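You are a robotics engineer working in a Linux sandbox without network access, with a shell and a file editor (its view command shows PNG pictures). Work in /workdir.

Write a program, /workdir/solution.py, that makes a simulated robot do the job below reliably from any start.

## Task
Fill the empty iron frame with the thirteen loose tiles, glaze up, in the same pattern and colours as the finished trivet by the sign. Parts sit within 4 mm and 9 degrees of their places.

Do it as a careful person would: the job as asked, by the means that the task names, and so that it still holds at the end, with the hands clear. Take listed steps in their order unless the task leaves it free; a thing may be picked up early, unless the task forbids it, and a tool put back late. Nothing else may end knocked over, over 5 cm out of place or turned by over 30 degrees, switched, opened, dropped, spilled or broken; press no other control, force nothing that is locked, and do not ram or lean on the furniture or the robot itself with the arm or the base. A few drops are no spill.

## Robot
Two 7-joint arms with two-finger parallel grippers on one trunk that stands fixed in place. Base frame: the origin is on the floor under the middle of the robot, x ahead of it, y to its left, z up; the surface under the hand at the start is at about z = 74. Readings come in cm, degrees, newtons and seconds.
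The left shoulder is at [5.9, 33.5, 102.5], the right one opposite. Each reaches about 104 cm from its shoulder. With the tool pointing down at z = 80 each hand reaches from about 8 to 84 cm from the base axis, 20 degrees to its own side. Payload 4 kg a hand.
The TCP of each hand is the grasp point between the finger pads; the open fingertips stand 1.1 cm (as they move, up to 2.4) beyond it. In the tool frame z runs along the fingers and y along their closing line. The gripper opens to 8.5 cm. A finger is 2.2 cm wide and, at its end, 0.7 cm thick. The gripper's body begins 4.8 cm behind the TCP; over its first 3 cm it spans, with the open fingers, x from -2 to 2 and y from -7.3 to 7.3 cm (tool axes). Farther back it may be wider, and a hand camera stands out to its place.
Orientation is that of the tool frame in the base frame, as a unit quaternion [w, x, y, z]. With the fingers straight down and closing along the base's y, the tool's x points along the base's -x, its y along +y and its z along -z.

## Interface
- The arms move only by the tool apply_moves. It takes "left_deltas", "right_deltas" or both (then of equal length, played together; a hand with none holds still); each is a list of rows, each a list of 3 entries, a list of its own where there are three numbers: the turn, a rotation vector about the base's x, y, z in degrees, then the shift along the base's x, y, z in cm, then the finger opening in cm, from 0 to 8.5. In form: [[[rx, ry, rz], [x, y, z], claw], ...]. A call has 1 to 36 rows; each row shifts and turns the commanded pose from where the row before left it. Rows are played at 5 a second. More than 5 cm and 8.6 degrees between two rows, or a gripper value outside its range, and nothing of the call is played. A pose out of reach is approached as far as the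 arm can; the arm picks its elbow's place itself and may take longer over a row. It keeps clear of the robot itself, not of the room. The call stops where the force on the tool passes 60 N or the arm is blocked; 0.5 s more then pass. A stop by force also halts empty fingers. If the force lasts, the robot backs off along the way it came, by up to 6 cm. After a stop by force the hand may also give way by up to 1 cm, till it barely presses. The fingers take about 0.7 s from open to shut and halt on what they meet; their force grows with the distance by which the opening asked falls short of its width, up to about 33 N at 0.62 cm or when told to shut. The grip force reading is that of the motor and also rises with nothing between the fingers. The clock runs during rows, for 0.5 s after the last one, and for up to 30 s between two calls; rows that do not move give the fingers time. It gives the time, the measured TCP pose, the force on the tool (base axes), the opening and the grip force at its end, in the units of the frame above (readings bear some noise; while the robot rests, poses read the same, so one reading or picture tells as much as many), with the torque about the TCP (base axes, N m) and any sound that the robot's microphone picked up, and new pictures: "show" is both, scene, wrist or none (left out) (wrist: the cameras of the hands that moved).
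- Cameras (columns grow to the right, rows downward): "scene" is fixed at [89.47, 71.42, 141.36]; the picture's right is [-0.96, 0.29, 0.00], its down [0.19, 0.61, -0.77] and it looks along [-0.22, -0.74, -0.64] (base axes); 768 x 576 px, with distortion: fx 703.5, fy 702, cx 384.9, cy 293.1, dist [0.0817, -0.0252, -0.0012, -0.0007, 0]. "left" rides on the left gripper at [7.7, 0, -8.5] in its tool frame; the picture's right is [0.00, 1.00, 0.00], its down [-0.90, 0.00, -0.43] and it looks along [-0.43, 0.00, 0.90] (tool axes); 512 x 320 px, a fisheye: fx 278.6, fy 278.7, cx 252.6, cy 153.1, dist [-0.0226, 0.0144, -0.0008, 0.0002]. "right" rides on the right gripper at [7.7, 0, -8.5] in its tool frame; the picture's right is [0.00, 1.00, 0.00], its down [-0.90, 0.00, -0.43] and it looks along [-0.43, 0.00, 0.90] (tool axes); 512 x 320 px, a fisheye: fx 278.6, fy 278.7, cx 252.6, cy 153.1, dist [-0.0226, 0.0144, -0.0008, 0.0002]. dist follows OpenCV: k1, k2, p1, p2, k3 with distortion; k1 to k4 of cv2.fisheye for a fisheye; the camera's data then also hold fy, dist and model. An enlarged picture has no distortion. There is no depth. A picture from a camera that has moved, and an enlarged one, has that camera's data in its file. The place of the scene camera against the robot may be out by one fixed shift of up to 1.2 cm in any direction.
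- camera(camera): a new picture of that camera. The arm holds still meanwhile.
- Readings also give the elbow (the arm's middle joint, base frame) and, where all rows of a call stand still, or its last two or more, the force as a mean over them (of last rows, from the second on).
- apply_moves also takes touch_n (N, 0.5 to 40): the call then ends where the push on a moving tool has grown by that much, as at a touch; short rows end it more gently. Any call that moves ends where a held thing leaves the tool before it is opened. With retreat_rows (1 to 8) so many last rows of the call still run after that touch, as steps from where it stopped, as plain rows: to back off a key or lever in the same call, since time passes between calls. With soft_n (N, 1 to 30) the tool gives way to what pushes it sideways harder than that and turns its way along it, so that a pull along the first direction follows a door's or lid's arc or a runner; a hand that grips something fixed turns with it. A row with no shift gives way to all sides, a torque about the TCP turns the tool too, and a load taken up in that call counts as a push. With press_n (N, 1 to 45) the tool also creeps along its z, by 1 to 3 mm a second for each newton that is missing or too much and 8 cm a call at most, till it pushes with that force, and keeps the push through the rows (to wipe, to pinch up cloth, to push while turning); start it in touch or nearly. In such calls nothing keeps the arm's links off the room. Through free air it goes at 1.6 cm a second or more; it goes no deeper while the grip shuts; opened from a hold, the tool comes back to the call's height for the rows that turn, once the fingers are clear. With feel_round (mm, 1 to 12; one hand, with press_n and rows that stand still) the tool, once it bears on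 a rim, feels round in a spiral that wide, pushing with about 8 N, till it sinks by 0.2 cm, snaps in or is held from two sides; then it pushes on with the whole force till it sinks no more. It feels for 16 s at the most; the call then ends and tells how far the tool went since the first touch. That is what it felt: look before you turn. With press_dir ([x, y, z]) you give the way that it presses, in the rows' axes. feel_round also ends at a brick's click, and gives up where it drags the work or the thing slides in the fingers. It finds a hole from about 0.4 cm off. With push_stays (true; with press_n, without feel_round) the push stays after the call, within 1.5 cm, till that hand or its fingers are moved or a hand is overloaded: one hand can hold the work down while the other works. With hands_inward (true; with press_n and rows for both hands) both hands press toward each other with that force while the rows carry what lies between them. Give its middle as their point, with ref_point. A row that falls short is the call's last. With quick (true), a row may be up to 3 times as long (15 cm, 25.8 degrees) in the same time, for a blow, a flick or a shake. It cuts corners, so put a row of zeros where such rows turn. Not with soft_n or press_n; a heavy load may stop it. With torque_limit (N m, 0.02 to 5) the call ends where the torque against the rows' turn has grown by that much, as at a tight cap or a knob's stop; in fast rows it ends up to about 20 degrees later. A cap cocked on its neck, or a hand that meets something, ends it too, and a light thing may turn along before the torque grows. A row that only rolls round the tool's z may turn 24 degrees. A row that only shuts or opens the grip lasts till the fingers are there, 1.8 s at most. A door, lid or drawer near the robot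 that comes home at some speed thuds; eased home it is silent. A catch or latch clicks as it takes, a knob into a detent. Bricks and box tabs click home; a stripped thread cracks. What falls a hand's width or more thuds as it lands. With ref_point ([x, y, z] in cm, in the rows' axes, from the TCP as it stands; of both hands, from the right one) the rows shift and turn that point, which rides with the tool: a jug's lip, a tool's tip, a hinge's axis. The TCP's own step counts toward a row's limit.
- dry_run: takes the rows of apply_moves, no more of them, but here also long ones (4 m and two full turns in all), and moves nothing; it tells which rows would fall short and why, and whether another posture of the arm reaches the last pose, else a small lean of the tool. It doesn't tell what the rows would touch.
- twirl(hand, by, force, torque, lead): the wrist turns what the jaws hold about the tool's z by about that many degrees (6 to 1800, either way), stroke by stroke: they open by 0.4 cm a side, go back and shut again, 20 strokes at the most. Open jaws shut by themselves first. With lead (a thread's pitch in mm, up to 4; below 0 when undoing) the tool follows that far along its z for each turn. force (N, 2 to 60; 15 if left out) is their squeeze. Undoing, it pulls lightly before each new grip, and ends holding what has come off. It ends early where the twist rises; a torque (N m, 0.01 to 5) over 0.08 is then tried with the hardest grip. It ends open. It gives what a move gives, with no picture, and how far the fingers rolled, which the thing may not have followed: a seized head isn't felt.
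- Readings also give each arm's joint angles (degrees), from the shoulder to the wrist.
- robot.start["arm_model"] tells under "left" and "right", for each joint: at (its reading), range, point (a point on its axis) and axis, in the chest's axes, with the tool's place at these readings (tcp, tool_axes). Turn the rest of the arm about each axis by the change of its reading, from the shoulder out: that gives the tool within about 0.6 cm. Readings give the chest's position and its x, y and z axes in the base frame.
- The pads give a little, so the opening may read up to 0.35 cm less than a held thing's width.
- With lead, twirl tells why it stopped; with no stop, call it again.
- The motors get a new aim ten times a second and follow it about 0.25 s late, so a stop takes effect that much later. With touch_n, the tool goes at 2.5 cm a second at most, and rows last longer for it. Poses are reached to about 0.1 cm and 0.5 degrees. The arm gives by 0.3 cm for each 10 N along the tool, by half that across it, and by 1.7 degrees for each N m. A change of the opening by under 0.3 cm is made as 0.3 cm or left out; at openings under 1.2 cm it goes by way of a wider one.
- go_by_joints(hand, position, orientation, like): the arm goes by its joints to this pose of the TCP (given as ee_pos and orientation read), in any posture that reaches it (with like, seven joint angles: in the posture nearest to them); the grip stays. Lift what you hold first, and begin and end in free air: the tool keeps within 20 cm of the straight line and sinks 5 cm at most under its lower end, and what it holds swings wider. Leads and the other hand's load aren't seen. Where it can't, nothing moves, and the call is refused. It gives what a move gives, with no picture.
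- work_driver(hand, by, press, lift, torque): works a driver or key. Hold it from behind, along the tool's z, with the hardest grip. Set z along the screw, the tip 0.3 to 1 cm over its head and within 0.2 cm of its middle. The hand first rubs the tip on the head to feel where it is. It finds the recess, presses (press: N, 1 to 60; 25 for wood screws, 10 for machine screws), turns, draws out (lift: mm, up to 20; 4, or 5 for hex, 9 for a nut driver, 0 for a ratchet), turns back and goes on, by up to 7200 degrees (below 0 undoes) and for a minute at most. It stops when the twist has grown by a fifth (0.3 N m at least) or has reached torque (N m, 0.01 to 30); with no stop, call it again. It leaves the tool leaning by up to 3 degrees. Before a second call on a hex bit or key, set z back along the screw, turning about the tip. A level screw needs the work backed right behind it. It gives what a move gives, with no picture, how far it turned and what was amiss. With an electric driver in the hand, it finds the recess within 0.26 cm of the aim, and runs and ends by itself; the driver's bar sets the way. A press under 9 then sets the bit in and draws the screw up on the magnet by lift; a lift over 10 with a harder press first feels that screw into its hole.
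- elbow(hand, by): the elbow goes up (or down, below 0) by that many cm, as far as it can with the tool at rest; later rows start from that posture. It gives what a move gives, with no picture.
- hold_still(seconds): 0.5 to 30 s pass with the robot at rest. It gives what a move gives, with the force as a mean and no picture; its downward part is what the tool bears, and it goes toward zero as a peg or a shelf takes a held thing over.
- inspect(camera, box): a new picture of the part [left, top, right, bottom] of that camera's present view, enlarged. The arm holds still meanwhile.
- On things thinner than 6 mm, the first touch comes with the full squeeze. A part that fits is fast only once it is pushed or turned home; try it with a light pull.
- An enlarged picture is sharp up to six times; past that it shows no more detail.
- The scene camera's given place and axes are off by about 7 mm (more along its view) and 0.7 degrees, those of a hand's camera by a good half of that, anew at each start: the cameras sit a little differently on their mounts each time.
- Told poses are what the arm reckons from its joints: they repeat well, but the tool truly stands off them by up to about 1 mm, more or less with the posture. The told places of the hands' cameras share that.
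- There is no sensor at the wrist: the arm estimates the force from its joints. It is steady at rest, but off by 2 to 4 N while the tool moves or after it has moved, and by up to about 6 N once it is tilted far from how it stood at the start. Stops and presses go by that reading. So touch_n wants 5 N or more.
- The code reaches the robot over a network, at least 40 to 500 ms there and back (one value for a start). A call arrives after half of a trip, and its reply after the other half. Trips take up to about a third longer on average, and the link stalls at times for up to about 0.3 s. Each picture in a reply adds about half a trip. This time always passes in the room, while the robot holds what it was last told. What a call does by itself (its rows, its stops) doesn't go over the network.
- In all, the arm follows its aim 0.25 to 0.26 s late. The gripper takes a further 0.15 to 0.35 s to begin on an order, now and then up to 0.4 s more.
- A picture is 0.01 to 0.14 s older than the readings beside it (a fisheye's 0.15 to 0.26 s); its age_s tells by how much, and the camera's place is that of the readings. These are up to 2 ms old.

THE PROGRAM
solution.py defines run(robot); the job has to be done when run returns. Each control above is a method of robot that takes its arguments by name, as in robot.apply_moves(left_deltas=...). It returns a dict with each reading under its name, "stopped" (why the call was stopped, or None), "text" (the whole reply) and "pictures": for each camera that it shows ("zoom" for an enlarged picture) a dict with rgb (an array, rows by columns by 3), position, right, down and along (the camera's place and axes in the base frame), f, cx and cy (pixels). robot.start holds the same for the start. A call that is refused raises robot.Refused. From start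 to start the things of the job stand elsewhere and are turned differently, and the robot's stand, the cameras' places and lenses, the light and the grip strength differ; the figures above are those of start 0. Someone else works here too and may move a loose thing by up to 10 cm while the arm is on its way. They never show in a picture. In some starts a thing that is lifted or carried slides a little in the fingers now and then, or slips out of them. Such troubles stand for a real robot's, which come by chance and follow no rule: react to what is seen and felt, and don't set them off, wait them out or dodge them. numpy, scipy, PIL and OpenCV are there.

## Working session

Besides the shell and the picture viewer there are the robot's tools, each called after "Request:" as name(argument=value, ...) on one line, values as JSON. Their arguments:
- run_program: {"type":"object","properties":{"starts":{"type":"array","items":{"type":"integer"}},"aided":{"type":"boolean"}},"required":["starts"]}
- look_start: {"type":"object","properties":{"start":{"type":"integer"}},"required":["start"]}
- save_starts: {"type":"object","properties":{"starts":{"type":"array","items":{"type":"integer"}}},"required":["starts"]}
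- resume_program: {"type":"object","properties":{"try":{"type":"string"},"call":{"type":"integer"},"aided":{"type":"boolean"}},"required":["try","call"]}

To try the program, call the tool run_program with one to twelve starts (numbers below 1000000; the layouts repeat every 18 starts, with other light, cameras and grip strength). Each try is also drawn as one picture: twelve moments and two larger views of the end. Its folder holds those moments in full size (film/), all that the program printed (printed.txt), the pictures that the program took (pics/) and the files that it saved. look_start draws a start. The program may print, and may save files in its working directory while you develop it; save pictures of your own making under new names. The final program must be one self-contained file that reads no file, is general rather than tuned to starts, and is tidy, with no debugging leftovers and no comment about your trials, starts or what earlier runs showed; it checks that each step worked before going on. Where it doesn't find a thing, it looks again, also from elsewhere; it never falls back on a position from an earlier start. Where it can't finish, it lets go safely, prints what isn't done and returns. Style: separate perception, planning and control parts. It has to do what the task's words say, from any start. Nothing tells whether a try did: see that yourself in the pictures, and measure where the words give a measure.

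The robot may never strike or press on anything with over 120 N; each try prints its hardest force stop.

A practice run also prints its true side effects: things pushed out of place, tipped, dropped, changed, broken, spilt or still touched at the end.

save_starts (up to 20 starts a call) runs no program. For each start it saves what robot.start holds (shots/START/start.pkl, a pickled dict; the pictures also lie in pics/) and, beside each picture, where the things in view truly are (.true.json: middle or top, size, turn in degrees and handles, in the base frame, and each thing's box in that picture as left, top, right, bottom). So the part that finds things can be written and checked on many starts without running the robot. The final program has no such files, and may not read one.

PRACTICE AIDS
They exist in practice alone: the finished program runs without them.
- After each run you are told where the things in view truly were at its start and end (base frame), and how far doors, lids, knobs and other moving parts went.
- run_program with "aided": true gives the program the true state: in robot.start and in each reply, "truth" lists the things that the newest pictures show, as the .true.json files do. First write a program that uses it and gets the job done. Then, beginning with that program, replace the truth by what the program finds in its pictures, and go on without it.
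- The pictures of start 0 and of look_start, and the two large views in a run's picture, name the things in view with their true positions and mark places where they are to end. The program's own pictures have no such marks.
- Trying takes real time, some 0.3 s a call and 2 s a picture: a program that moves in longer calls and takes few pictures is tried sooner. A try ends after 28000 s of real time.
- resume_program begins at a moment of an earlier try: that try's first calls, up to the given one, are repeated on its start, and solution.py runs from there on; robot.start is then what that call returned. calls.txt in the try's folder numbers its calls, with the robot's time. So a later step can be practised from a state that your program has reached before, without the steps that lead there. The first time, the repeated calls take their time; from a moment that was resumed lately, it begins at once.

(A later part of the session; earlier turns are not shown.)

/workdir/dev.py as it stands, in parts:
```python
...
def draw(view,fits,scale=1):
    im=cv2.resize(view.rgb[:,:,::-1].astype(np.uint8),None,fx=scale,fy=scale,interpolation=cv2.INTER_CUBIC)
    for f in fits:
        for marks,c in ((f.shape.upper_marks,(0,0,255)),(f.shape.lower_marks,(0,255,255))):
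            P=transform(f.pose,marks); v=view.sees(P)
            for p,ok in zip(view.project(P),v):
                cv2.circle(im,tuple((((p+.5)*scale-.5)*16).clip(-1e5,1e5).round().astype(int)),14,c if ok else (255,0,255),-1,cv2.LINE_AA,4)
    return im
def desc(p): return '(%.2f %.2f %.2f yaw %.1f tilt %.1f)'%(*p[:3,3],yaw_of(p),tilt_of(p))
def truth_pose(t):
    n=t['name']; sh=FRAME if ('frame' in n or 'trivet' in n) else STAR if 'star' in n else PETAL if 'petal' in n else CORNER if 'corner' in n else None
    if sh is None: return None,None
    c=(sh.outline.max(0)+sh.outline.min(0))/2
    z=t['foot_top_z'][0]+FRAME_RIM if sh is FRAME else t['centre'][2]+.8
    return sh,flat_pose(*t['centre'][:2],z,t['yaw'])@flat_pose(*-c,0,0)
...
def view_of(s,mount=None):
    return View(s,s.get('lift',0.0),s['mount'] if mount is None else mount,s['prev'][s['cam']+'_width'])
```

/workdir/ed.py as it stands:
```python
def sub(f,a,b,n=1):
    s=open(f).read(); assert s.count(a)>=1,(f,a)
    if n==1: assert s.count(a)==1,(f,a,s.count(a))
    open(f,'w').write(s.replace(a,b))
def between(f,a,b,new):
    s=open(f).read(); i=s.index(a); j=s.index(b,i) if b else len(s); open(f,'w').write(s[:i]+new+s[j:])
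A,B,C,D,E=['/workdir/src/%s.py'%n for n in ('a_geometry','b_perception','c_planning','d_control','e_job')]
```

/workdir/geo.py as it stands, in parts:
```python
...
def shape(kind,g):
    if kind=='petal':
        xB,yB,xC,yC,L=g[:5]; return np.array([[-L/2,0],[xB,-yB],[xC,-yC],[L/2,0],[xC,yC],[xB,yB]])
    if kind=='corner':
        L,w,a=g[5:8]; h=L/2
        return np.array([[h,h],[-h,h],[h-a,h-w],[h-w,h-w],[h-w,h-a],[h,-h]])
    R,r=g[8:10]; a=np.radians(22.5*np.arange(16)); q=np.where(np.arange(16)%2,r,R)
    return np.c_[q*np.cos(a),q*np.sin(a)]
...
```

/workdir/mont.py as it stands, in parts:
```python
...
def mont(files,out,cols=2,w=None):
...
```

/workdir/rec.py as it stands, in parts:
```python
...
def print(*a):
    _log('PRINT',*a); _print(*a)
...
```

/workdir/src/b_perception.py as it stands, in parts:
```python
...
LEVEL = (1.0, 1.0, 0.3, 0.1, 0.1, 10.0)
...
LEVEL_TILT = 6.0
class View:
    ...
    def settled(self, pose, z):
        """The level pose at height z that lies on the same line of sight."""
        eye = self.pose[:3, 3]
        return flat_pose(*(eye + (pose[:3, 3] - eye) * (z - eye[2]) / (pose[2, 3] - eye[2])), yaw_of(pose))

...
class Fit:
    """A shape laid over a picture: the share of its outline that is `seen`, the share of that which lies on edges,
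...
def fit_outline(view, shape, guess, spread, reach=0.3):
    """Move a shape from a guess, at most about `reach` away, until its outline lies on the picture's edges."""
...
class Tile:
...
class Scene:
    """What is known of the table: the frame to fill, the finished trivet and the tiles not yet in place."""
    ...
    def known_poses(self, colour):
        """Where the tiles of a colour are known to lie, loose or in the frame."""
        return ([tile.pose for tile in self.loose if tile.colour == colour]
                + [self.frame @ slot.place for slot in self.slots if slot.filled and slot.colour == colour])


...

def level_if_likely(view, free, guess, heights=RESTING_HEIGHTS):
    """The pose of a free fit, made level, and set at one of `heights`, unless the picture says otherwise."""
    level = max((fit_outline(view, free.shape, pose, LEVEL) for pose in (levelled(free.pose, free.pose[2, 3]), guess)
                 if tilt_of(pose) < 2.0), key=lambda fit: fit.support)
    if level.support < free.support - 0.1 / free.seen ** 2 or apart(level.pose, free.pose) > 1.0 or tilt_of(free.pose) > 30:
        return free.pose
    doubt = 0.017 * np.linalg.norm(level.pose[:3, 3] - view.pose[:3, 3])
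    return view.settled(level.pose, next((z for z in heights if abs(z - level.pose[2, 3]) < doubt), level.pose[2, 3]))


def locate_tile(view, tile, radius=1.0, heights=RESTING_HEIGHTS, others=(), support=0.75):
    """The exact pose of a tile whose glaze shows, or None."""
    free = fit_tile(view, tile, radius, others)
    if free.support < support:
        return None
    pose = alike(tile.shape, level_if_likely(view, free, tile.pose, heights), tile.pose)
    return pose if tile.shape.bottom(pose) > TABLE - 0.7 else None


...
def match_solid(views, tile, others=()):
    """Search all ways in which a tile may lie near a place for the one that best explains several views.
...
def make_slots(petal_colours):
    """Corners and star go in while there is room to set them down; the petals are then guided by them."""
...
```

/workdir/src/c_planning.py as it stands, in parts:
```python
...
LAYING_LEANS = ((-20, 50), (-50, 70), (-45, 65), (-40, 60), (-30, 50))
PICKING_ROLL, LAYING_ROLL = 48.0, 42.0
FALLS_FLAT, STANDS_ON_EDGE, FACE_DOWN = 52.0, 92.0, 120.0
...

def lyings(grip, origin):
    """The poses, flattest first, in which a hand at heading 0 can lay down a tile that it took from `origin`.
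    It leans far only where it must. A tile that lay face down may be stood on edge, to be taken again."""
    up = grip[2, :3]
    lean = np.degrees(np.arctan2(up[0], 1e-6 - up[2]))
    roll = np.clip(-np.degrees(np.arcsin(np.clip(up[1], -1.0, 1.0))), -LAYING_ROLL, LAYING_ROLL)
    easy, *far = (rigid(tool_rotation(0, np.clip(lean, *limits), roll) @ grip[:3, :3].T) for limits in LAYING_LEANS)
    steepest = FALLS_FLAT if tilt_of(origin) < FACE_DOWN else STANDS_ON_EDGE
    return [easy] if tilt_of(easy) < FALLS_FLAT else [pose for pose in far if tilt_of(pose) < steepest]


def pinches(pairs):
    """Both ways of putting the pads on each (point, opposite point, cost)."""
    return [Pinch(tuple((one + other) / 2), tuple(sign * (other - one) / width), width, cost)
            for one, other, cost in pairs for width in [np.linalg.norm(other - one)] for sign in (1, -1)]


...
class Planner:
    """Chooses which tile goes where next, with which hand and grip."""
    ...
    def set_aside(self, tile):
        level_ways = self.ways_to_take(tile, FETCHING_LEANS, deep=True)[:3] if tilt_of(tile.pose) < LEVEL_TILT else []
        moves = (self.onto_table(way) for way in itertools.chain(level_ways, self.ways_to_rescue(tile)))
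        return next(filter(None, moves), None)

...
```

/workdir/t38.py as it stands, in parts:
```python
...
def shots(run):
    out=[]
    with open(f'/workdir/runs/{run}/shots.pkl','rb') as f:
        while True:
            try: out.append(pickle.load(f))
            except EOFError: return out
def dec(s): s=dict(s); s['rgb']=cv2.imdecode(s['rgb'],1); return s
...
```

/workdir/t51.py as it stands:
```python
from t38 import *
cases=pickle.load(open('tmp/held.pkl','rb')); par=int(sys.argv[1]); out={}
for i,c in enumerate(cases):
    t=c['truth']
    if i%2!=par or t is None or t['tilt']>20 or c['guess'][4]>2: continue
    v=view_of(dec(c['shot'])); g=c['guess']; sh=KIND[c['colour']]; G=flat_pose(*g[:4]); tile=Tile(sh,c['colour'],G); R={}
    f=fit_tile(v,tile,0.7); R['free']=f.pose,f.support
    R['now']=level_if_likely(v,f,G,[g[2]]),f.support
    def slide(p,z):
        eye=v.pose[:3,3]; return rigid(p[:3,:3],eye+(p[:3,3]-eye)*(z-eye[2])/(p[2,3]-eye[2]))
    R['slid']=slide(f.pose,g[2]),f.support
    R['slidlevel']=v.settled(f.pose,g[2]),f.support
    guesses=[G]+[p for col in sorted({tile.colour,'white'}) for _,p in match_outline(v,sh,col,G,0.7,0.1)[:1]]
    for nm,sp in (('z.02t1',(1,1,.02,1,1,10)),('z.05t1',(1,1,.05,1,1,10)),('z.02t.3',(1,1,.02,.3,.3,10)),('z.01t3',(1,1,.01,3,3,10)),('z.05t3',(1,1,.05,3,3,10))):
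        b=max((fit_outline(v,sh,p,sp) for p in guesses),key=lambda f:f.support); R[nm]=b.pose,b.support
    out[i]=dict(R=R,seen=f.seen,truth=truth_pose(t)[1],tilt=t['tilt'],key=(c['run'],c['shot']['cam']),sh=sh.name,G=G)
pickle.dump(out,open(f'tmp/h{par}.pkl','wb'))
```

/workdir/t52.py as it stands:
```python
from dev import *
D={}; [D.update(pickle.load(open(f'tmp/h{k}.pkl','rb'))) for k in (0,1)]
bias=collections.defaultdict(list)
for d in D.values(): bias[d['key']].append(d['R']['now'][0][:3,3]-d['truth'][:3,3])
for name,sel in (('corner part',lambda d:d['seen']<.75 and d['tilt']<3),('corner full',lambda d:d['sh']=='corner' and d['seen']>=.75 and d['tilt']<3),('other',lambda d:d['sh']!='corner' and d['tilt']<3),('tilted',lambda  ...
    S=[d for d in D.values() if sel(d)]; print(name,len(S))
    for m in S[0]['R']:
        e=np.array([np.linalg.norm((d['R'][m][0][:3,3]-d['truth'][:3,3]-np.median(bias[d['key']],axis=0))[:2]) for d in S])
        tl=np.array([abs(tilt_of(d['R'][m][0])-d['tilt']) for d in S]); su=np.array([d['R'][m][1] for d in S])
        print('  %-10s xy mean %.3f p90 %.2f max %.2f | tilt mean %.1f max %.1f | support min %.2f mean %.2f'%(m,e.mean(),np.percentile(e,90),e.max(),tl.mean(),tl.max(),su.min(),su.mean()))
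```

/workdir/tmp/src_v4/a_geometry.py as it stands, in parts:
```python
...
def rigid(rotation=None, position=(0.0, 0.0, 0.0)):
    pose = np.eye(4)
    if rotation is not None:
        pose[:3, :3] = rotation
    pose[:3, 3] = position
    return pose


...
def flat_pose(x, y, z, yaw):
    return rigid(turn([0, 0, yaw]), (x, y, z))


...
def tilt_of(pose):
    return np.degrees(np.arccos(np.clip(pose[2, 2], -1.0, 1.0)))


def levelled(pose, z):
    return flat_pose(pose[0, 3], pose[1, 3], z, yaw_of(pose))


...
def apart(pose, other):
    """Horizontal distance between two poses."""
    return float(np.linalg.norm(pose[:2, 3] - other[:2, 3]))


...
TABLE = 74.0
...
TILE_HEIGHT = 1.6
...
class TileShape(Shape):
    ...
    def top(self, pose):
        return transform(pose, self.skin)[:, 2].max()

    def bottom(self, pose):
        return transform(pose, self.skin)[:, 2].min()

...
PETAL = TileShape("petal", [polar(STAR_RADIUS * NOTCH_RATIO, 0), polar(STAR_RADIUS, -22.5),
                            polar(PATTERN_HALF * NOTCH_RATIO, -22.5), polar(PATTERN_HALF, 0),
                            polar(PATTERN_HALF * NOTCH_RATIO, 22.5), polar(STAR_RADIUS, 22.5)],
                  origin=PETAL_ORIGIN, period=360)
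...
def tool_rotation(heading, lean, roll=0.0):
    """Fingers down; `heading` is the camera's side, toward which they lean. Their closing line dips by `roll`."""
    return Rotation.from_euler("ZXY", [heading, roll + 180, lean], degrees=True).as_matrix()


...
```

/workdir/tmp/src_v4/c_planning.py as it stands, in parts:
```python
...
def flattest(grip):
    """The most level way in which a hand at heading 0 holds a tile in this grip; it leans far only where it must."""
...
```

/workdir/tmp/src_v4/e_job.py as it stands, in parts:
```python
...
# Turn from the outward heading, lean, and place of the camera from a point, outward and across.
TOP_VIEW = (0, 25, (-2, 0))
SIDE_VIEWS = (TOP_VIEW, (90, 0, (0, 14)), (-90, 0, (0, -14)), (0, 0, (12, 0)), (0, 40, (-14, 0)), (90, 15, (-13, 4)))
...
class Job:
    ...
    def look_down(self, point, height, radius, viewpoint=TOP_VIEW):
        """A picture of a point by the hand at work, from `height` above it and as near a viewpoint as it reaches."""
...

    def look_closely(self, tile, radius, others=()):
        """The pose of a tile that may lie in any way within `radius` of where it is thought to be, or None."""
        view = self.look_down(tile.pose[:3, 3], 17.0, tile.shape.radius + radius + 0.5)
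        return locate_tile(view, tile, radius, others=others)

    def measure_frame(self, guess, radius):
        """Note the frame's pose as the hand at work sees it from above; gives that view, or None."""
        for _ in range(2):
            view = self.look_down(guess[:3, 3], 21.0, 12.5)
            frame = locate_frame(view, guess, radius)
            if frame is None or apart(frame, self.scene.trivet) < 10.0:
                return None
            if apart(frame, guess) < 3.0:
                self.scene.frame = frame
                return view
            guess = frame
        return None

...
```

```bash
cd /workdir && cat > tmp/e7.py <<'EOF'
from ed import *
between(C,'def lyings(','def pinches(','''def flattest(grip, face, limits):
    """The pose in which a hand at heading 0 brings a face of a held tile (1: the glaze, -1: the back) most nearly up."""
    up = face * grip[2, :3]
    lean = np.clip(np.degrees(np.arctan2(up[0], 1e-6 - up[2])), *limits)
    roll = np.clip(-np.degrees(np.arcsin(np.clip(up[1], -1.0, 1.0))), -LAYING_ROLL, LAYING_ROLL)
    return rigid(tool_rotation(0, lean, roll) @ grip[:3, :3].T)


def lyings(grip, origin):
    """The poses, best first, in which to lay down a tile taken from `origin`; the hand leans far only where it must.
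    A tile that can't be turned glaze up at once is stood on edge, or at least brought into the open, to be taken again."""
    easy, *far = (flattest(grip, 1, limits) for limits in LAYING_LEANS)
    if tilt_of(easy) < FALLS_FLAT:
        return [easy]
    steepest = FALLS_FLAT if tilt_of(origin) < FACE_DOWN else STANDS_ON_EDGE
    return ([pose for pose in far if tilt_of(pose) < steepest]
            or [pose for pose in [flattest(grip, -1, LAYING_LEANS[0])] if tilt_of(pose) > 180 - FALLS_FLAT])


''')
between(B,'def level_if_likely(','def locate_tile(','''def level_if_likely(view, free, guess, heights):
    """The pose of a free fit, made level and set at one of `heights`, unless the picture says otherwise."""
    level = max((fit_outline(view, free.shape, pose, LEVEL) for pose in (levelled(free.pose, free.pose[2, 3]), guess)
                 if tilt_of(pose) < 2.0), key=lambda fit: fit.support)
    doubt = 0.017 * np.linalg.norm(level.pose[:3, 3] - view.pose[:3, 3])
    height = next((z for z in heights if abs(z - level.pose[2, 3]) < doubt), None)
    allowance = 0.03 if height is None else 0.1 / free.seen ** 2
    if level.support < free.support - allowance or apart(level.pose, free.pose) > 1.0 or tilt_of(free.pose) > 30:
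        return free.pose
    return view.settled(level.pose, height or level.pose[2, 3])


''')
between(E,'    def look_closely(','    def measure_frame(','''    def look_closely(self, tile, radius, others=()):
        """The pose of a tile that may lie in any way within `radius` of where it is thought to be, or None."""
        view = self.look_down(tile.pose[:3, 3], 17.0, tile.shape.radius + radius + 0.5)
        pose = locate_tile(view, tile, radius, others=others)
        if pose is None or tilt_of(pose) > LEVEL_TILT or pose[2, 3] < TABLE + TILE_HEIGHT + 0.2:
            return pose
        view = self.look_down(pose[:3, 3], 15.0, tile.shape.radius + 1.5, SLANT_VIEW)  # from above, a tilt hardly shows
        second = locate_tile(view, replace(tile, pose=pose), 1.0, others=others)
        return pose if second is None else second

''')
sub(E,'TOP_VIEW = (0, 25, (-2, 0))','TOP_VIEW, SLANT_VIEW = (0, 25, (-2, 0)), (0, 10, (9, 0))')
EOF
PYTHONPATH=. python3 tmp/e7.py; cat > t53.py <<'EOF'
from t38 import *
from t27 import reaches
S=shots('013_start117'); ks=[k for k,s in enumerate(S) if 'follow_clay' in s['chain']][-6:]
sc=Scene(frame=flat_pose(69.82,4.4,76.3,88.4),trivet=flat_pose(92,10,76.3,0),slots=make_slots(['green','blue']*4))
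T=[t for k in ks for t in S[k]['truth'] if 'tile' in t['name'] and t['tilt']<3]
for s in sc.slots: s.filled=any(apart(truth_pose(t)[1],sc.frame@s.place)<.5 for t in T)
print([s.filled for s in sc.slots])
tile,_=match_solid([view_of(dec(S[k])) for k in ks],Tile(PETAL,'blue',flat_pose(70.72,8.46,77,0)),sc.known_poses('blue')); sc.loose=[tile]
print(desc(tile.pose),tile.shape.top(tile.pose),tile.shape.bottom(tile.pose)); pickle.dump(tile.pose,open('tmp/p117.pkl','wb'))
t0=time.time(); m=Planner(sc,reaches).set_aside(tile); print(m and (m.pinch,desc(m.spot),m.cost),time.time()-t0)
ims=[cv2.resize(draw(view_of(dec(S[k])),[Fit(PETAL,tile.pose)],1),(400,400)) for k in ks[:3]]; mont(ims,'tmp/m.png',3)
EOF
python3 t53.py; sed -i "s/R\['now'\]=level_if_likely(v,f,G,\[g\[2\]\]),f.support/R['now']=level_if_likely(v,f,G,[g[2]]),f.support; out[i]=dict(R=R,seen=f.seen,truth=truth_pose(t)[1],tilt=t['tilt'],key=(c['run'],c['shot']['cam']),sh=sh.name,G=G); continue/" t51.py; (OMP_NUM_THREADS=1 python3 t51.py 0 & OMP_NUM_THREADS=1 python3 t51.py 1; wait); python3 t52.py
```

```text
[True, True, True, True, True, False, False, True, True, True, True, False, False]
(70.89 8.73 76.08 yaw 69.9 tilt 159.0) 78.3117852349782 75.40095310594903
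None 1.5415756702423096
corner part 78
  free       xy mean 0.104 p90 0.23 max 0.50 | tilt mean 3.5 max 62.4 | support min 0.76 mean 0.94
  now        xy mean 0.060 p90 0.11 max 0.30 | tilt mean 1.8 max 62.4 | support min 0.76 mean 0.94
corner full 51
  free       xy mean 0.055 p90 0.09 max 0.12 | tilt mean 1.2 max 12.8 | support min 0.88 mean 0.94
  now        xy mean 0.052 p90 0.09 max 0.14 | tilt mean 0.3 max 1.0 | support min 0.88 mean 0.94
other 215
  free       xy mean 0.055 p90 0.09 max 0.56 | tilt mean 0.6 max 23.4 | support min 0.82 mean 0.97
  now        xy mean 0.049 p90 0.09 max 0.15 | tilt mean 0.4 max 2.0 | support min 0.82 mean 0.97
tilted 8
  free       xy mean 0.074 p90 0.12 max 0.15 | tilt mean 0.3 max 0.8 | support min 0.89 mean 0.94
  now        xy mean 0.064 p90 0.12 max 0.15 | tilt mean 1.2 max 4.0 | support min 0.89 mean 0.94
```

View /workdir/tmp/m.png

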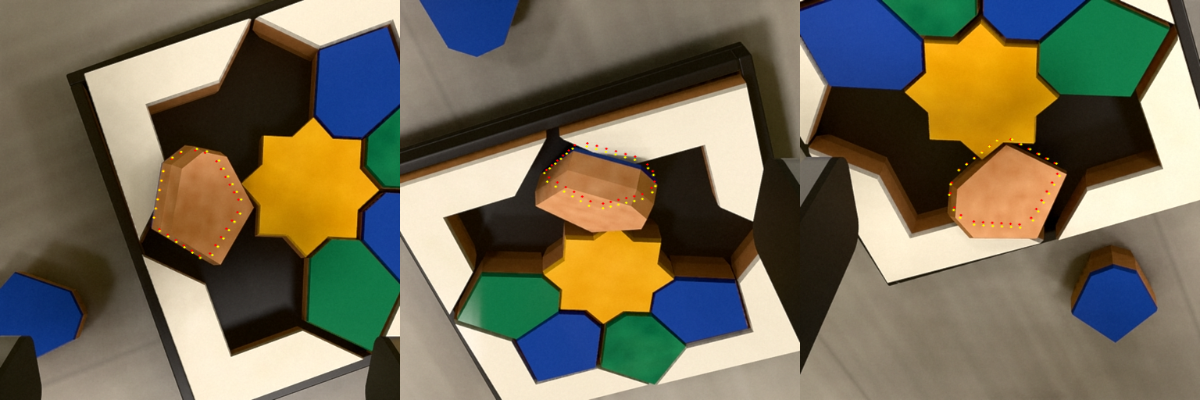

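```bash
cd /workdir && ls && wc -l src/*.py && cat build.sh && cat src/a_geometry.py
```

```text
__pycache__
bench_make.py
build.sh
ctx.sh
dev.py
e2.py
e3.py
e4.py
ed.py
explib.py
geo.py
geo2.py
geo3.py
mont.py
pics
rec.py
runs
shots
solution.py
src
start0
sumlog.sh
t1.py
t10.py
t11.py
t12.py
t13.py
t14.py
t15.py
t16.py
t17.py
t18.py
t19.py
t2.py
t20.py
t21.py
t22.py
t23.py
t24.py
t25.py
t26.py
t27.py
t28.py
t29.py
t3.py
t30.py
t31.py
t32.py
t33.py
t34.py
t35.py
t36.py
t37.py
t38.py
t39.py
t4.py
t40.py
t41.py
t42.py
t43.py
t44.py
t45.py
t46.py
t47.py
t48.py
t49.py
t5.py
t50.py
t51.py
t52.py
t53.py
t6.py
t7.py
t8.py
t9.py
tmp
  250 src/a_geometry.py
  521 src/b_perception.py
  315 src/c_planning.py
  125 src/d_control.py
  410 src/e_job.py
 1621 total
#!/bin/bash
# ./build.sh final | ./build.sh [rounds] [test drops]
cd /workdir
if [ "$1" = final ]; then cat src/[a-e]_*.py > solution.py; else cat src/[a-e]_*.py > solution.py; sed "s/ROUNDS_/${1:-8}/; s/DROPS_/${2:-0}/; s/TUMBLE_/${3:-0}/" rec.py >> solution.py; fi
python3 -m py_compile solution.py && python3 -m pyflakes solution.py 2>/dev/null | head
"""Fill the empty iron frame with the thirteen loose tiles, in the pattern of the finished trivet.

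Lengths are in cm and angles in degrees. A pose is a 4 x 4 matrix in the base frame.
The file has five parts: geometry, perception, planning, control and the job itself.
"""
import collections
import contextlib
import functools
import itertools
from dataclasses import dataclass, field, replace

import cv2
import numpy as np
from scipy.ndimage import gaussian_filter1d, maximum_filter, maximum_filter1d
from scipy.optimize import least_squares, linear_sum_assignment
from scipy.spatial.transform import Rotation

# ======================================================================================
# Geometry: poses, the parts and the hand
# ======================================================================================


def rigid(rotation=None, position=(0.0, 0.0, 0.0)):
    pose = np.eye(4)
    if rotation is not None:
        pose[:3, :3] = rotation
    pose[:3, 3] = position
    return pose


def turn(rotation_vector):
    return Rotation.from_rotvec(rotation_vector, degrees=True).as_matrix()


def turn_vector(rotation):
    return Rotation.from_matrix(rotation).as_rotvec(degrees=True)


def flat_pose(x, y, z, yaw):
    return rigid(turn([0, 0, yaw]), (x, y, z))


def shifted(pose, shift):
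    return rigid(pose[:3, :3], pose[:3, 3] + shift)


def raised(pose, height):
    return shifted(pose, [0.0, 0.0, height])


def transform(pose, points):
    return np.asarray(points, float) @ pose[:3, :3].T + pose[:3, 3]


def yaw_of(pose):
    return np.degrees(np.arctan2(pose[1, 0] - pose[0, 1], pose[0, 0] + pose[1, 1]))


def tilt_of(pose):
    return np.degrees(np.arccos(np.clip(pose[2, 2], -1.0, 1.0)))


def levelled(pose, z):
    return flat_pose(pose[0, 3], pose[1, 3], z, yaw_of(pose))


def wrap(angle, period=360.0):
    return (angle + period / 2) % period - period / 2


def apart(pose, other):
    """Horizontal distance between two poses."""
    return float(np.linalg.norm(pose[:2, 3] - other[:2, 3]))


def polar(radius, angle):
    return radius * np.array([np.cos(np.radians(angle)), np.sin(np.radians(angle))])


def bearing_of(vector):
    return np.degrees(np.arctan2(vector[1], vector[0]))


def at_height(points, z):
    return np.column_stack([points, np.full(len(points), z)])


def inset(outline, distance):
    """A counter-clockwise outline with each side moved inward."""
    sides = np.roll(outline, -1, axis=0) - outline
    inward = sides[:, ::-1] * [-1, 1] / np.linalg.norm(sides, axis=1)[:, None]
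    before = np.roll(inward, 1, axis=0)
    return outline + distance * (inward + before) / (1 + (inward * before).sum(axis=1))[:, None]


# Each arm shifts its readings so that the table, which it finds by touch, lies at this height.
TABLE = 74.0

# The pattern is an eight-fold rosette in a square. Heights count from the table.
PATTERN_HALF = 7.0
STAR_RADIUS = 2.8
JOINT = 0.12
TILE_HEIGHT = 1.6
GLAZE_HEIGHT, GLAZE_BEVEL = 0.2, 0.05
FRAME_HALF, RIM_WIDTH = 7.56, 0.5
FRAME_UNDERSIDE, FRAME_FLOOR, FRAME_RIM = 1.0, 1.4, 2.3
MOSAIC_TOP = FRAME_FLOOR + TILE_HEIGHT


class Shape:
    """A flat part with its origin in its top face. From above it shows two rims: that face's own, `bevel` inside the
    outline, and the full outline `band` deeper. Marks lie along both, and the points of `face` well inside."""

    def __init__(self, name, outline, bevel, band, period, spacing=0.4):
        self.name, self.outline, self.period = name, outline, period
        self.radius = np.linalg.norm(outline, axis=1).max()
        self.face = at_height(self.grid(0.3, 0.3), 0.0)
        marks, upper = [], at_height(inset(outline, bevel), 0.0)
        for start, end, low in zip(upper, np.roll(upper, -1, axis=0), at_height(outline, -band)):
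            length = np.linalg.norm(end - start)
            along = (end - start) / length
            count = max(2, int(length / spacing))
            for place in 0.12 + (np.arange(count) + 0.5) * (length - 0.24) / count:
                point = start + place * along
                marks.append((point, low + along * ((point - low) @ along), along, (length - 0.24) / count))
        self.upper_marks, self.lower_marks, self.mark_directions, self.mark_lengths = map(np.array, zip(*marks))
        self.mark_normals = np.cross(self.mark_directions, [0.0, 0.0, 1.0])

    def depth_of(self, points):
        """How far points lie inside the outline."""
        contour = self.outline.astype(np.float32)
        return np.array([cv2.pointPolygonTest(contour, point, True) for point in points[:, :2].tolist()])

    def grid(self, spacing, margin):
        """The points of a square grid that lie at least `margin` inside the outline."""
        points = spacing * np.mgrid[-20:21, -20:21].reshape(2, -1).T
        return points[self.depth_of(points) >= margin]


class TileShape(Shape):
    """The tile that fills a cell of the pattern, glaze up. The points of `skin` cover the whole of it."""

    def __init__(self, name, cell, origin, period):
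        super().__init__(name, inset(np.array(cell), JOINT / 2) - origin, GLAZE_BEVEL, GLAZE_HEIGHT, period)
        self.middle = np.append(self.face[:, :2].mean(axis=0), -TILE_HEIGHT / 2)
        layer = np.vstack([self.outline, self.lower_marks[:, :2], self.grid(0.7, 0.3)])
        self.skin = np.vstack([at_height(layer, z) for z in np.linspace(0.0, -TILE_HEIGHT, 4)])

    def top(self, pose):
        return transform(pose, self.skin)[:, 2].max()

    def bottom(self, pose):
        return transform(pose, self.skin)[:, 2].min()

    def facets(self, spacing):
        """The surface in small pieces: their points, their normals scaled by their areas, and which are glazed."""
        face, rim = self.grid(spacing, 0.1), Shape(self.name, self.outline, 0.08, 0.0, self.period, spacing)
        face_normals = np.tile([0.0, 0.0, cv2.contourArea(self.outline.astype(np.float32)) / len(face)], (len(face), 1))
        depths, step = np.linspace(GLAZE_HEIGHT, TILE_HEIGHT, round(TILE_HEIGHT / spacing), endpoint=False, retstep=True)
        points = [at_height(face, 0.0), at_height(face, -TILE_HEIGHT)]
        points += [rim.upper_marks - [0.0, 0.0, depth + step / 2] for depth in depths]
        normals = np.vstack([face_normals, -face_normals] + [rim.mark_normals * rim.mark_lengths[:, None] * step] * len(depths))
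        return np.vstack(points), normals, np.arange(len(normals)) < len(face)


def square(half):
    return half * np.array([[1.0, 1.0], [-1.0, 1.0], [-1.0, -1.0], [1.0, -1.0]])


NOTCH_RATIO = np.cos(np.pi / 4) / np.cos(np.pi / 8)
PETAL_ORIGIN, CORNER_ORIGIN = np.array([4.45, 0.0]), np.array([4.8, 4.8])
STAR = TileShape("star", [polar(STAR_RADIUS * (1 if k % 2 else NOTCH_RATIO), 22.5 * k) for k in range(16)],
                 origin=(0.0, 0.0), period=45)
PETAL = TileShape("petal", [polar(STAR_RADIUS * NOTCH_RATIO, 0), polar(STAR_RADIUS, -22.5),
                            polar(PATTERN_HALF * NOTCH_RATIO, -22.5), polar(PATTERN_HALF, 0),
                            polar(PATTERN_HALF * NOTCH_RATIO, 22.5), polar(STAR_RADIUS, 22.5)],
                  origin=PETAL_ORIGIN, period=360)
CORNER = TileShape("corner", [(PATTERN_HALF, PATTERN_HALF), polar(PATTERN_HALF, 90),
                              polar(PATTERN_HALF * NOTCH_RATIO, 67.5), polar(PATTERN_HALF, 45),
                              polar(PATTERN_HALF * NOTCH_RATIO, 22.5), polar(PATTERN_HALF, 0)],
                   origin=CORNER_ORIGIN, period=360)
FRAME = Shape("frame", square(FRAME_HALF), 0.0, FRAME_RIM - FRAME_UNDERSIDE, 90, 0.8)
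TILE_KINDS = ((CORNER, "white"), (STAR, "yellow"), (PETAL, "blue"), (PETAL, "green"))


def place_in_frame(origin, yaw):
    return flat_pose(0, 0, MOSAIC_TOP - FRAME_RIM, yaw) @ flat_pose(*origin, 0, 0)


def within_frame(frame, pose, margin=0.0):
    """Whether a pose lies over a frame."""
    return np.abs(transform(np.linalg.inv(frame), pose[:3, 3])[:2]).max() < FRAME_HALF + margin


def alike(shape, pose, other):
    """Of the poses in which a shape looks as it does in `pose`, the one nearest to `other`."""
    yaw = yaw_of(np.linalg.inv(pose) @ other)
    return pose @ flat_pose(0, 0, 0, yaw - wrap(yaw, shape.period))


PAD_HALF = 1.1
CAMERA_IN_TOOL = rigid(turn([0, -25.45, 0]) @ turn([0, 0, 90]), (7.7, 0.0, -8.5))


def fingertip_depth(opening):
    """How far the fingertips stand beyond the TCP."""
    return float(np.interp(opening, [0, 2, 3, 4, 5, 6, 8.5], [2.37, 2.36, 2.33, 2.22, 2.08, 1.87, 1.05]))


def tool_rotation(heading, lean, roll=0.0):
    """Fingers down; `heading` is the camera's side, toward which they lean. Their closing line dips by `roll`."""
    return Rotation.from_euler("ZXY", [heading, roll + 180, lean], degrees=True).as_matrix()


def tool_for_eye(eye, heading, lean):
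    """The pose of the tool that puts its camera at a point."""
    rotation = tool_rotation(heading, lean)
    return rigid(rotation, np.asarray(eye) - rotation @ CAMERA_IN_TOOL[:3, 3])


def heading_of(tool):
    return wrap(bearing_of(tool[:, 1]) + 90)


def eased(tool):
    """The tool without any roll or backward lean, which both strain the wrist."""
    lean = np.degrees(np.arctan2(tool[2, 0], -tool[2, 2]))
    return rigid(tool_rotation(heading_of(tool), max(lean, 0.0)), tool[:3, 3])


def backed_off(tool, distance):
    """The tool moved as steeply up as it can without a shift along its closing line."""
    way = np.array([0.0, 0.0, 1.0]) - tool[2, 1] * tool[:3, 1]
    return shifted(tool, distance * way / np.linalg.norm(way))


def hand_boxes(opening):
    """Boxes (low corner, high corner) in the tool frame that hold the gripper's body, its camera and its fingers."""
    tip, gap = fingertip_depth(opening), opening / 2
    boxes = [((-3.8, -4.3, -14.0), (3.8, 4.3, -6.5)), ((-2.0, -7.3, -9.0), (2.0, 7.3, -4.8)),
             ((-6.7, -3.0, -14.0), (-3.8, 3.0, -8.8)), ((6.0, -3.0, -14.0), (10.5, 3.0, -6.5))]
    for x, inner, outer, near, far in ((1.15, gap + 0.05, gap + 0.8, tip - 4.0, tip),
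                                       (1.2, gap + 0.6, gap + 1.4, tip - 4.0, tip - 1.3),
                                       (1.5, gap + 0.05, gap + 1.7, -7.0, tip - 3.5),
                                       (2.0, min(gap, 0.6 * gap + 0.6), gap + 2.9, -7.0, tip - 4.7),
                                       (1.6, gap + 2.0, min(gap + 5.0, 7.3), -7.0, tip - 5.6)):
        boxes += [((-x, inner, near), (x, outer, far)), ((-x, -outer, near), (x, -inner, far))]
    return np.array(boxes)
```

```bash
cd /workdir && cat src/c_planning.py
```

```text
# ======================================================================================
# Planning
# ======================================================================================

UPPER_ARM, FOREARM, WRIST_BEHIND_TOOL = 42.1, 31.4, 30.95
LEAST_REACH, SURE_REACH, FULL_REACH = 26.5, 71.5, 72.8
WRIST_BEND = 108.0
FINGER_ROOM = 0.7
CLEARANCE = 0.1
DEEP_GRIP = 1.4
DETOUR_COST = 5.0
PLACING_LEANS, FETCHING_LEANS, SLANTED_LEANS = range(0, 21, 4), range(0, 51, 5), range(-50, 61, 10)
LAYING_LEANS = ((-20, 50), (-50, 70), (-45, 65), (-40, 60), (-30, 50))
PICKING_ROLL, LAYING_ROLL = 48.0, 42.0
FALLS_FLAT, STANDS_ON_EDGE, FACE_DOWN = 52.0, 92.0, 120.0
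APPROACH = 2.3


class Setback(Exception):
    """A step did not work; the job goes on from a fresh look at the table."""


@dataclass(frozen=True)
class Pinch:
    """Where the pads meet a tile, in its frame: the point between them, their closing line and their distance."""
    centre: tuple
    line: tuple
    width: float
    cost: float

    def level_grip(self, lean, depth):
        """The tool in the frame of a level tile, with the fingers' lowest edge `depth` under its top."""
        heading = bearing_of(self.line) + 90
        rotation = tool_rotation(heading, lean)
        low_edge = np.append(self.centre[:2] - polar(PAD_HALF - lean / 50, heading), -depth)
        return rigid(rotation, low_edge - rotation @ [-PAD_HALF, 0.0, fingertip_depth(self.width)])

    def slanted_grips(self, pose):
        """The tools, in its frame, that come from above to a tile in any pose and can lay it down; each with a cost."""
        line = pose[:3, :3] @ self.line
        roll = -np.degrees(np.arcsin(np.clip(line[2], -1.0, 1.0)))
        centre = self.centre if tilt_of(pose) < FACE_DOWN else np.append(self.centre[:2], -TILE_HEIGHT / 2)
        for lean in SLANTED_LEANS if abs(roll) <= PICKING_ROLL else ():
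            rotation = pose[:3, :3].T @ tool_rotation(bearing_of(line) + 90, lean, roll)
            for lying in lyings(rotation, pose)[:1]:
                for bite, slide in itertools.product((1.0, 0.65, 0.35), (0.0, -0.6, 0.6)):
                    on_pad = [slide, 0.0, fingertip_depth(self.width) - bite]
                    cost = (lean / 30) ** 2 + abs(roll) / 25 + (tilt_of(lying) / 35) ** 2 + 1 / bite + abs(slide)
                    yield rigid(rotation, centre - rotation @ on_pad), cost


def flattest(grip, face, limits):
    """The pose in which a hand at heading 0 brings a face of a held tile (1: the glaze, -1: the back) most nearly up."""
    up = face * grip[2, :3]
    lean = np.clip(np.degrees(np.arctan2(up[0], 1e-6 - up[2])), *limits)
    roll = np.clip(-np.degrees(np.arcsin(np.clip(up[1], -1.0, 1.0))), -LAYING_ROLL, LAYING_ROLL)
    return rigid(tool_rotation(0, lean, roll) @ grip[:3, :3].T)


def lyings(grip, origin):
    """The poses, best first, in which to lay down a tile taken from `origin`; the hand leans far only where it must.
    A tile that can't be turned glaze up at once is stood on edge, or at least brought into the open, to be taken again."""
    easy, *far = (flattest(grip, 1, limits) for limits in LAYING_LEANS)
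    if tilt_of(easy) < FALLS_FLAT:
        return [easy]
    steepest = FALLS_FLAT if tilt_of(origin) < FACE_DOWN else STANDS_ON_EDGE
    return ([pose for pose in far if tilt_of(pose) < steepest]
            or [pose for pose in [flattest(grip, -1, LAYING_LEANS[0])] if tilt_of(pose) > 180 - FALLS_FLAT])


def pinches(pairs):
    """Both ways of putting the pads on each (point, opposite point, cost)."""
    return [Pinch(tuple((one + other) / 2), tuple(sign * (other - one) / width), width, cost)
            for one, other, cost in pairs for width in [np.linalg.norm(other - one)] for sign in (1, -1)]


def side_pinches(*pairs):
    return pinches((np.append(one, -0.25), np.append(other, -0.25), cost) for one, other, cost in pairs)


def face_pinches(shape):
    return pinches((point, point - [0, 0, TILE_HEIGHT], 1.0) for point in at_height(shape.grid(0.6, 0.6), 0.0))


def facing(shape, vertex, side):
    """A vertex of a shape, and the point opposite it on a side."""
    point, start, end = (shape.outline[k % len(shape.outline)] for k in (vertex, side, side + 1))
    return point, start + (end - start) * ((point - start) @ (end - start)) / ((end - start) @ (end - start))


ARM_OUTER, ARM_INNER = CORNER.outline[0, 0], CORNER.outline[3, 0]
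PINCHES = {
    PETAL: side_pinches((*facing(PETAL, 4, 1), 0.0), (*facing(PETAL, 2, 4), 0.0), (*facing(PETAL, 1, 3), 1.0),
                        (*facing(PETAL, 5, 2), 1.0), (*PETAL.outline[[0, 3]], DETOUR_COST),
                        (*PETAL.outline[[2, 4]], DETOUR_COST)),
    STAR: side_pinches(*[(*STAR.outline[[k, k + 8]], 0.0) for k in range(1, 8, 2)]),
    CORNER: side_pinches(((-1.5, ARM_INNER), (-1.5, ARM_OUTER), 0.0), ((ARM_INNER, -1.5), (ARM_OUTER, -1.5), 0.0),
                         (np.full(2, ARM_INNER - PAD_HALF / np.sqrt(2)), np.full(2, ARM_OUTER), DETOUR_COST)),
}


def shallow_grip(shape, lean):
    """The least depth that holds a tile well; the fingers must end above its neighbours."""
    return 1.1 if shape is STAR else 0.6 + (PAD_HALF - lean / 50) * np.sin(np.radians(lean))


@dataclass
class Move:
    """Take a tile with one hand, `grip` being the tool in the tile's frame, to a slot or to a spot on the table."""
    tile: Tile
    side: str
    pinch: Pinch
    grip: np.ndarray
    cost: float
    slot: Slot = None
    spot: np.ndarray = None


@dataclass
class Reach:
    """Where one arm can put its tool."""
    side: str
    shoulder: np.ndarray

    def outward(self, point):
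        return bearing_of(point[:2] - self.shoulder[:2])

    def covers(self, point):
        """Whether a point of the table is one at which this arm might work."""
        return point[0] > 38 and np.linalg.norm(point[:2] - self.shoulder[:2]) < 95 and abs(point[1]) < 55

    def to_wrist(self, tool):
        return tool[:3, 3] - WRIST_BEHIND_TOOL * tool[:3, 2] - self.shoulder

    def takes(self, tool, reach=SURE_REACH):
        """Whether a pose is within the range of the elbow, and of the wrist even with the elbow swung halfway aside."""
        way = self.to_wrist(tool)
        stretch = np.linalg.norm(way)
        if not LEAST_REACH < stretch < reach:
            return False
        ahead = tool[:3, 2] @ way / stretch
        up = (tool[2, 2] * stretch - ahead * way[2]) / np.hypot(*way[:2])
        aside = np.sqrt(max(1 - ahead ** 2 - up ** 2, 0.0))
        dip = np.arccos((FOREARM ** 2 + stretch ** 2 - UPPER_ARM ** 2) / (2 * FOREARM * stretch))
        return np.cos(dip) * ahead - np.sin(dip) * (up + aside) / np.sqrt(2) > np.cos(np.radians(WRIST_BEND))

    def strain(self, tool, reach=SURE_REACH):
        """How awkward a pose is; infinite where the arm can't take it, or can't rise from it."""
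        twist = abs(wrap(heading_of(tool) - self.outward(tool[:3, 3])))
        higher, across = raised(tool, 3.0), -tool[1, 3] * np.sign(self.shoulder[1])
        if twist > 120 or across > 16 or not (self.takes(tool, reach) and self.takes(higher, reach)):
            return np.inf
        return (twist / 120) ** 2 + max(np.linalg.norm(self.to_wrist(higher)) - 68, 0.0) / 5


@functools.lru_cache(maxsize=None)
def hand_points(narrowest, widest):
    """Points on the side of the hand that faces the work, while it closes between two openings."""
    points = []
    for opening in np.linspace(narrowest, widest, 3):
        for low, high in hand_boxes(opening):
            spacing = 0.25 if high[2] > -1.0 else 1.0
            xs, ys, zs = (np.linspace(a, b, int((b - a) / spacing) + 2) for a, b in zip(low, high))
            points += itertools.product(xs, ys, zs[-1:])
            points += itertools.product(xs[[0, -1]], ys[[0, -1]], zs)
    return np.array(points)


def hand_bottom(tool, opening):
    """The height of the hand's lowest point."""
    return transform(tool, hand_points(round(opening, 1), round(opening, 1)))[:, 2].min()


def hand_meets(tool, opening, points):
    local, boxes = transform(np.linalg.inv(tool), points)[:, None], hand_boxes(opening)
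    return bool(np.all((local > boxes[:, 0]) & (local < boxes[:, 1]), axis=2).any())


class Relief:
    """The height of what stands on the table, but for one tile."""
    ORIGIN, STEP, SIZE = np.array([15.0, -65.0]), 0.1, (1300, 1050)

    def __init__(self, scene, without=None):
        self.heights = np.full(self.SIZE, TABLE, np.float32)
        self.add(transform(scene.frame, at_height(square(FRAME_HALF + 0.15), 0.0)), TABLE + FRAME_RIM)
        self.add(transform(scene.frame, at_height(square(FRAME_HALF - RIM_WIDTH - 0.15), 0.0)), TABLE + FRAME_FLOOR)
        self.add(transform(scene.trivet, at_height(square(FRAME_HALF + 0.5), 0.0)), TABLE + MOSAIC_TOP)
        tiles = [(slot.shape, scene.frame @ slot.place, 0.2) for slot in scene.slots if slot.filled]
        tiles += [(tile.shape, tile.pose, 0.3) for tile in scene.loose if tile is not without]
        for shape, pose, margin in tiles:
            below = self.heights.copy()
            for depth in np.linspace(0.0, TILE_HEIGHT, 1 if tilt_of(pose) < LEVEL_TILT else 17):
                self.add(transform(pose, at_height(inset(shape.outline, -margin), -depth)), shape.top(pose))
            np.maximum(self.heights, below, out=self.heights)

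    def add(self, outline, height):
        cv2.fillPoly(self.heights, [np.rint((outline[:, :2] - self.ORIGIN) / self.STEP).astype(np.int32)], float(height))

    def under(self, points):
        cells = np.clip(np.rint((points[:, :2] - self.ORIGIN) / self.STEP).astype(int), 0, np.array(self.SIZE[::-1]) - 1)
        return self.heights[cells[:, 1], cells[:, 0]]

    def headroom(self, tool, width):
        """How far the hand can sink from a pose, round a thing of that width, before it meets something."""
        points = transform(tool, hand_points(round(width, 1), round(width + 2 * FINGER_ROOM, 1)))
        return (points[:, 2] - self.under(points)).min()

    def free_spots(self, radius):
        """Points of the table near the robot with nothing within `radius`."""
        room = cv2.distanceTransform((self.heights <= TABLE).astype(np.uint8), cv2.DIST_L2, 3) * self.STEP
        return [np.array([x, y], float) for x in range(46, 79, 2) for y in range(-30, 39, 2)
                if room[int((y - self.ORIGIN[1]) / self.STEP), int((x - self.ORIGIN[0]) / self.STEP)] > radius]


class Planner:
    """Chooses which tile goes where next, with which hand and grip."""

    def __init__(self, scene, reaches):
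        self.scene, self.reaches = scene, reaches
        self.failures = collections.Counter()

    def blame(self, move):
        """From now on, prefer other grips to that of a move that went wrong."""
        self.failures[move.side, move.pinch] += 0.7

    def ways_to_take(self, tile, leans, deep=False):
        """Moves without a goal yet: every grip on a level tile that an arm can reach with room for the hand."""
        relief, ways = Relief(self.scene, tile), []
        for reach, pinch, lean in itertools.product(self.reaches.values(), PINCHES[tile.shape], leans):
            depth = DEEP_GRIP if deep else shallow_grip(tile.shape, lean)
            tool = tile.pose @ pinch.level_grip(lean, depth)
            strain = reach.strain(tool, FULL_REACH if deep else SURE_REACH)
            if np.isfinite(strain):
                room = min(relief.headroom(tool, pinch.width) - CLEARANCE, 0.0)
                if depth + room >= shallow_grip(PETAL, lean) - 0.15:
                    cost = strain + lean / 12 + pinch.cost - 2 * room + self.failures[reach.side, pinch]
                    ways.append(Move(tile, reach.side, pinch, pinch.level_grip(lean, depth + room), cost))
        return sorted(ways, key=lambda way: way.cost)

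    def ways_to_rescue(self, tile):
        """The same, best first, for a tile that may lie in any way."""
        relief, skin = Relief(self.scene, tile), transform(tile.pose, tile.shape.skin)
        ways = [Move(tile, reach.side, pinch, grip,
                     cost + pinch.cost / 3 + reach.strain(tile.pose @ grip) + 3 * self.failures[reach.side, pinch])
                for pinch in PINCHES[tile.shape] + face_pinches(tile.shape)
                for grip, cost in pinch.slanted_grips(tile.pose) for reach in self.reaches.values()]
        for way in sorted((way for way in ways if np.isfinite(way.cost)), key=lambda way: way.cost):
            tool, width = tile.pose @ way.grip, way.pinch.width
            path = [backed_off(tool, distance) for distance in np.linspace(0, APPROACH, 4)]
            if not hand_meets(tool, width + 0.1, skin) and all(
                    relief.headroom(pose, width) > CLEARANCE and not hand_meets(pose, width + FINGER_ROOM, skin)
                    for pose in path + [raised(path[-1], 1.5), raised(path[-1], 3.0)]):
                yield way

    def into_slot(self, ways, slot):
        """The best of these ways that also lets the arm set the tile into a slot, or None."""
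        moves = []
        for way, turned in itertools.product(ways, np.arange(0, 360, slot.shape.period)):
            goal = self.scene.frame @ slot.place @ flat_pose(0, 0, 0, turned)
            cost = way.cost + self.reaches[way.side].strain(goal @ way.grip)
            if cost < DETOUR_COST:
                moves.append(replace(way, cost=cost, slot=slot, spot=goal))
        return min(moves, key=lambda move: move.cost, default=None)

    def onto_table(self, way, onward=True):
        """A move that lays a tile, as level as the grip allows, on a free spot of the table; or None.
        With `onward`, it is a spot from which the tile can go to its slot."""
        tile, reach, relief = way.tile, self.reaches[way.side], Relief(self.scene, way.tile)
        slots = [slot for slot in self.scene.open_slots() if slot.takes(tile) and onward]
        spots = [spot for spot in relief.free_spots(tile.shape.radius + 2.5) if np.linalg.norm(spot - reach.shoulder[:2]) < 66]
        spots.sort(key=lambda spot: np.linalg.norm(spot - tile.pose[:2, 3]))
        for lying in lyings(way.grip, tile.pose):
            bottom = tile.shape.bottom(lying)
            drop = max(0.0, bottom + CLEARANCE - hand_bottom(lying @ way.grip, way.pinch.width + FINGER_ROOM))
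            for spot, twist in itertools.product(spots if drop < 1.0 else [], (0, -30, 30, -70, 70, -105, 105)):
                pose = flat_pose(*spot, TABLE + drop - bottom, reach.outward(spot) + twist) @ lying
                if np.isfinite(reach.strain(pose @ way.grip)) and relief.headroom(pose @ way.grip, way.pinch.width) > -0.2:
                    ways = self.ways_to_take(replace(tile, pose=levelled(pose, TABLE + TILE_HEIGHT)), PLACING_LEANS)
                    if not slots or any(self.into_slot(ways, slot) for slot in slots):
                        return replace(way, slot=None, spot=pose)
        return None

    def set_aside(self, tile):
        level_ways = self.ways_to_take(tile, FETCHING_LEANS, deep=True)[:3] if tilt_of(tile.pose) < LEVEL_TILT else []
        moves = (self.onto_table(way) for way in itertools.chain(level_ways, self.ways_to_rescue(tile)))
        return next(filter(None, moves), None)

    def next_move(self, side):
        """Tiles that lie astray go first; then the open slots of the lowest rank. `side` is the hand at work."""
        scene = self.scene
        strays = [tile for tile in scene.loose if scene.is_astray(tile)]
        for tile in sorted(strays, key=lambda tile: -tile.shape.top(tile.pose)):
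            move = self.set_aside(tile)
            if move:
                return move
        for rank in sorted({slot.rank for slot in scene.open_slots()}):
            slots = [slot for slot in scene.open_slots() if slot.rank == rank
                     and all(apart(tile.pose, scene.frame @ slot.place) > 7.0 for tile in strays)]
            tiles = [tile for tile in scene.loose if tile not in strays and any(slot.takes(tile) for slot in slots)]
            if not tiles:
                continue
            ways = [self.ways_to_take(tile, PLACING_LEANS) for tile in tiles]
            moves = [[self.into_slot(options, slot) if slot.takes(tile) else None for slot in slots]
                     for tile, options in zip(tiles, ways)]
            pairs = list(zip(*linear_sum_assignment([[move.cost if move else 2 * DETOUR_COST for move in row] for row in moves])))
            direct = [moves[row][column] for row, column in pairs if moves[row][column]]
            if direct:
                return min(direct, key=lambda move: (move.side != side, move.cost))
            for tile in tiles:
                move = self.set_aside(tile)
                if move:
                    return move
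        return None
```

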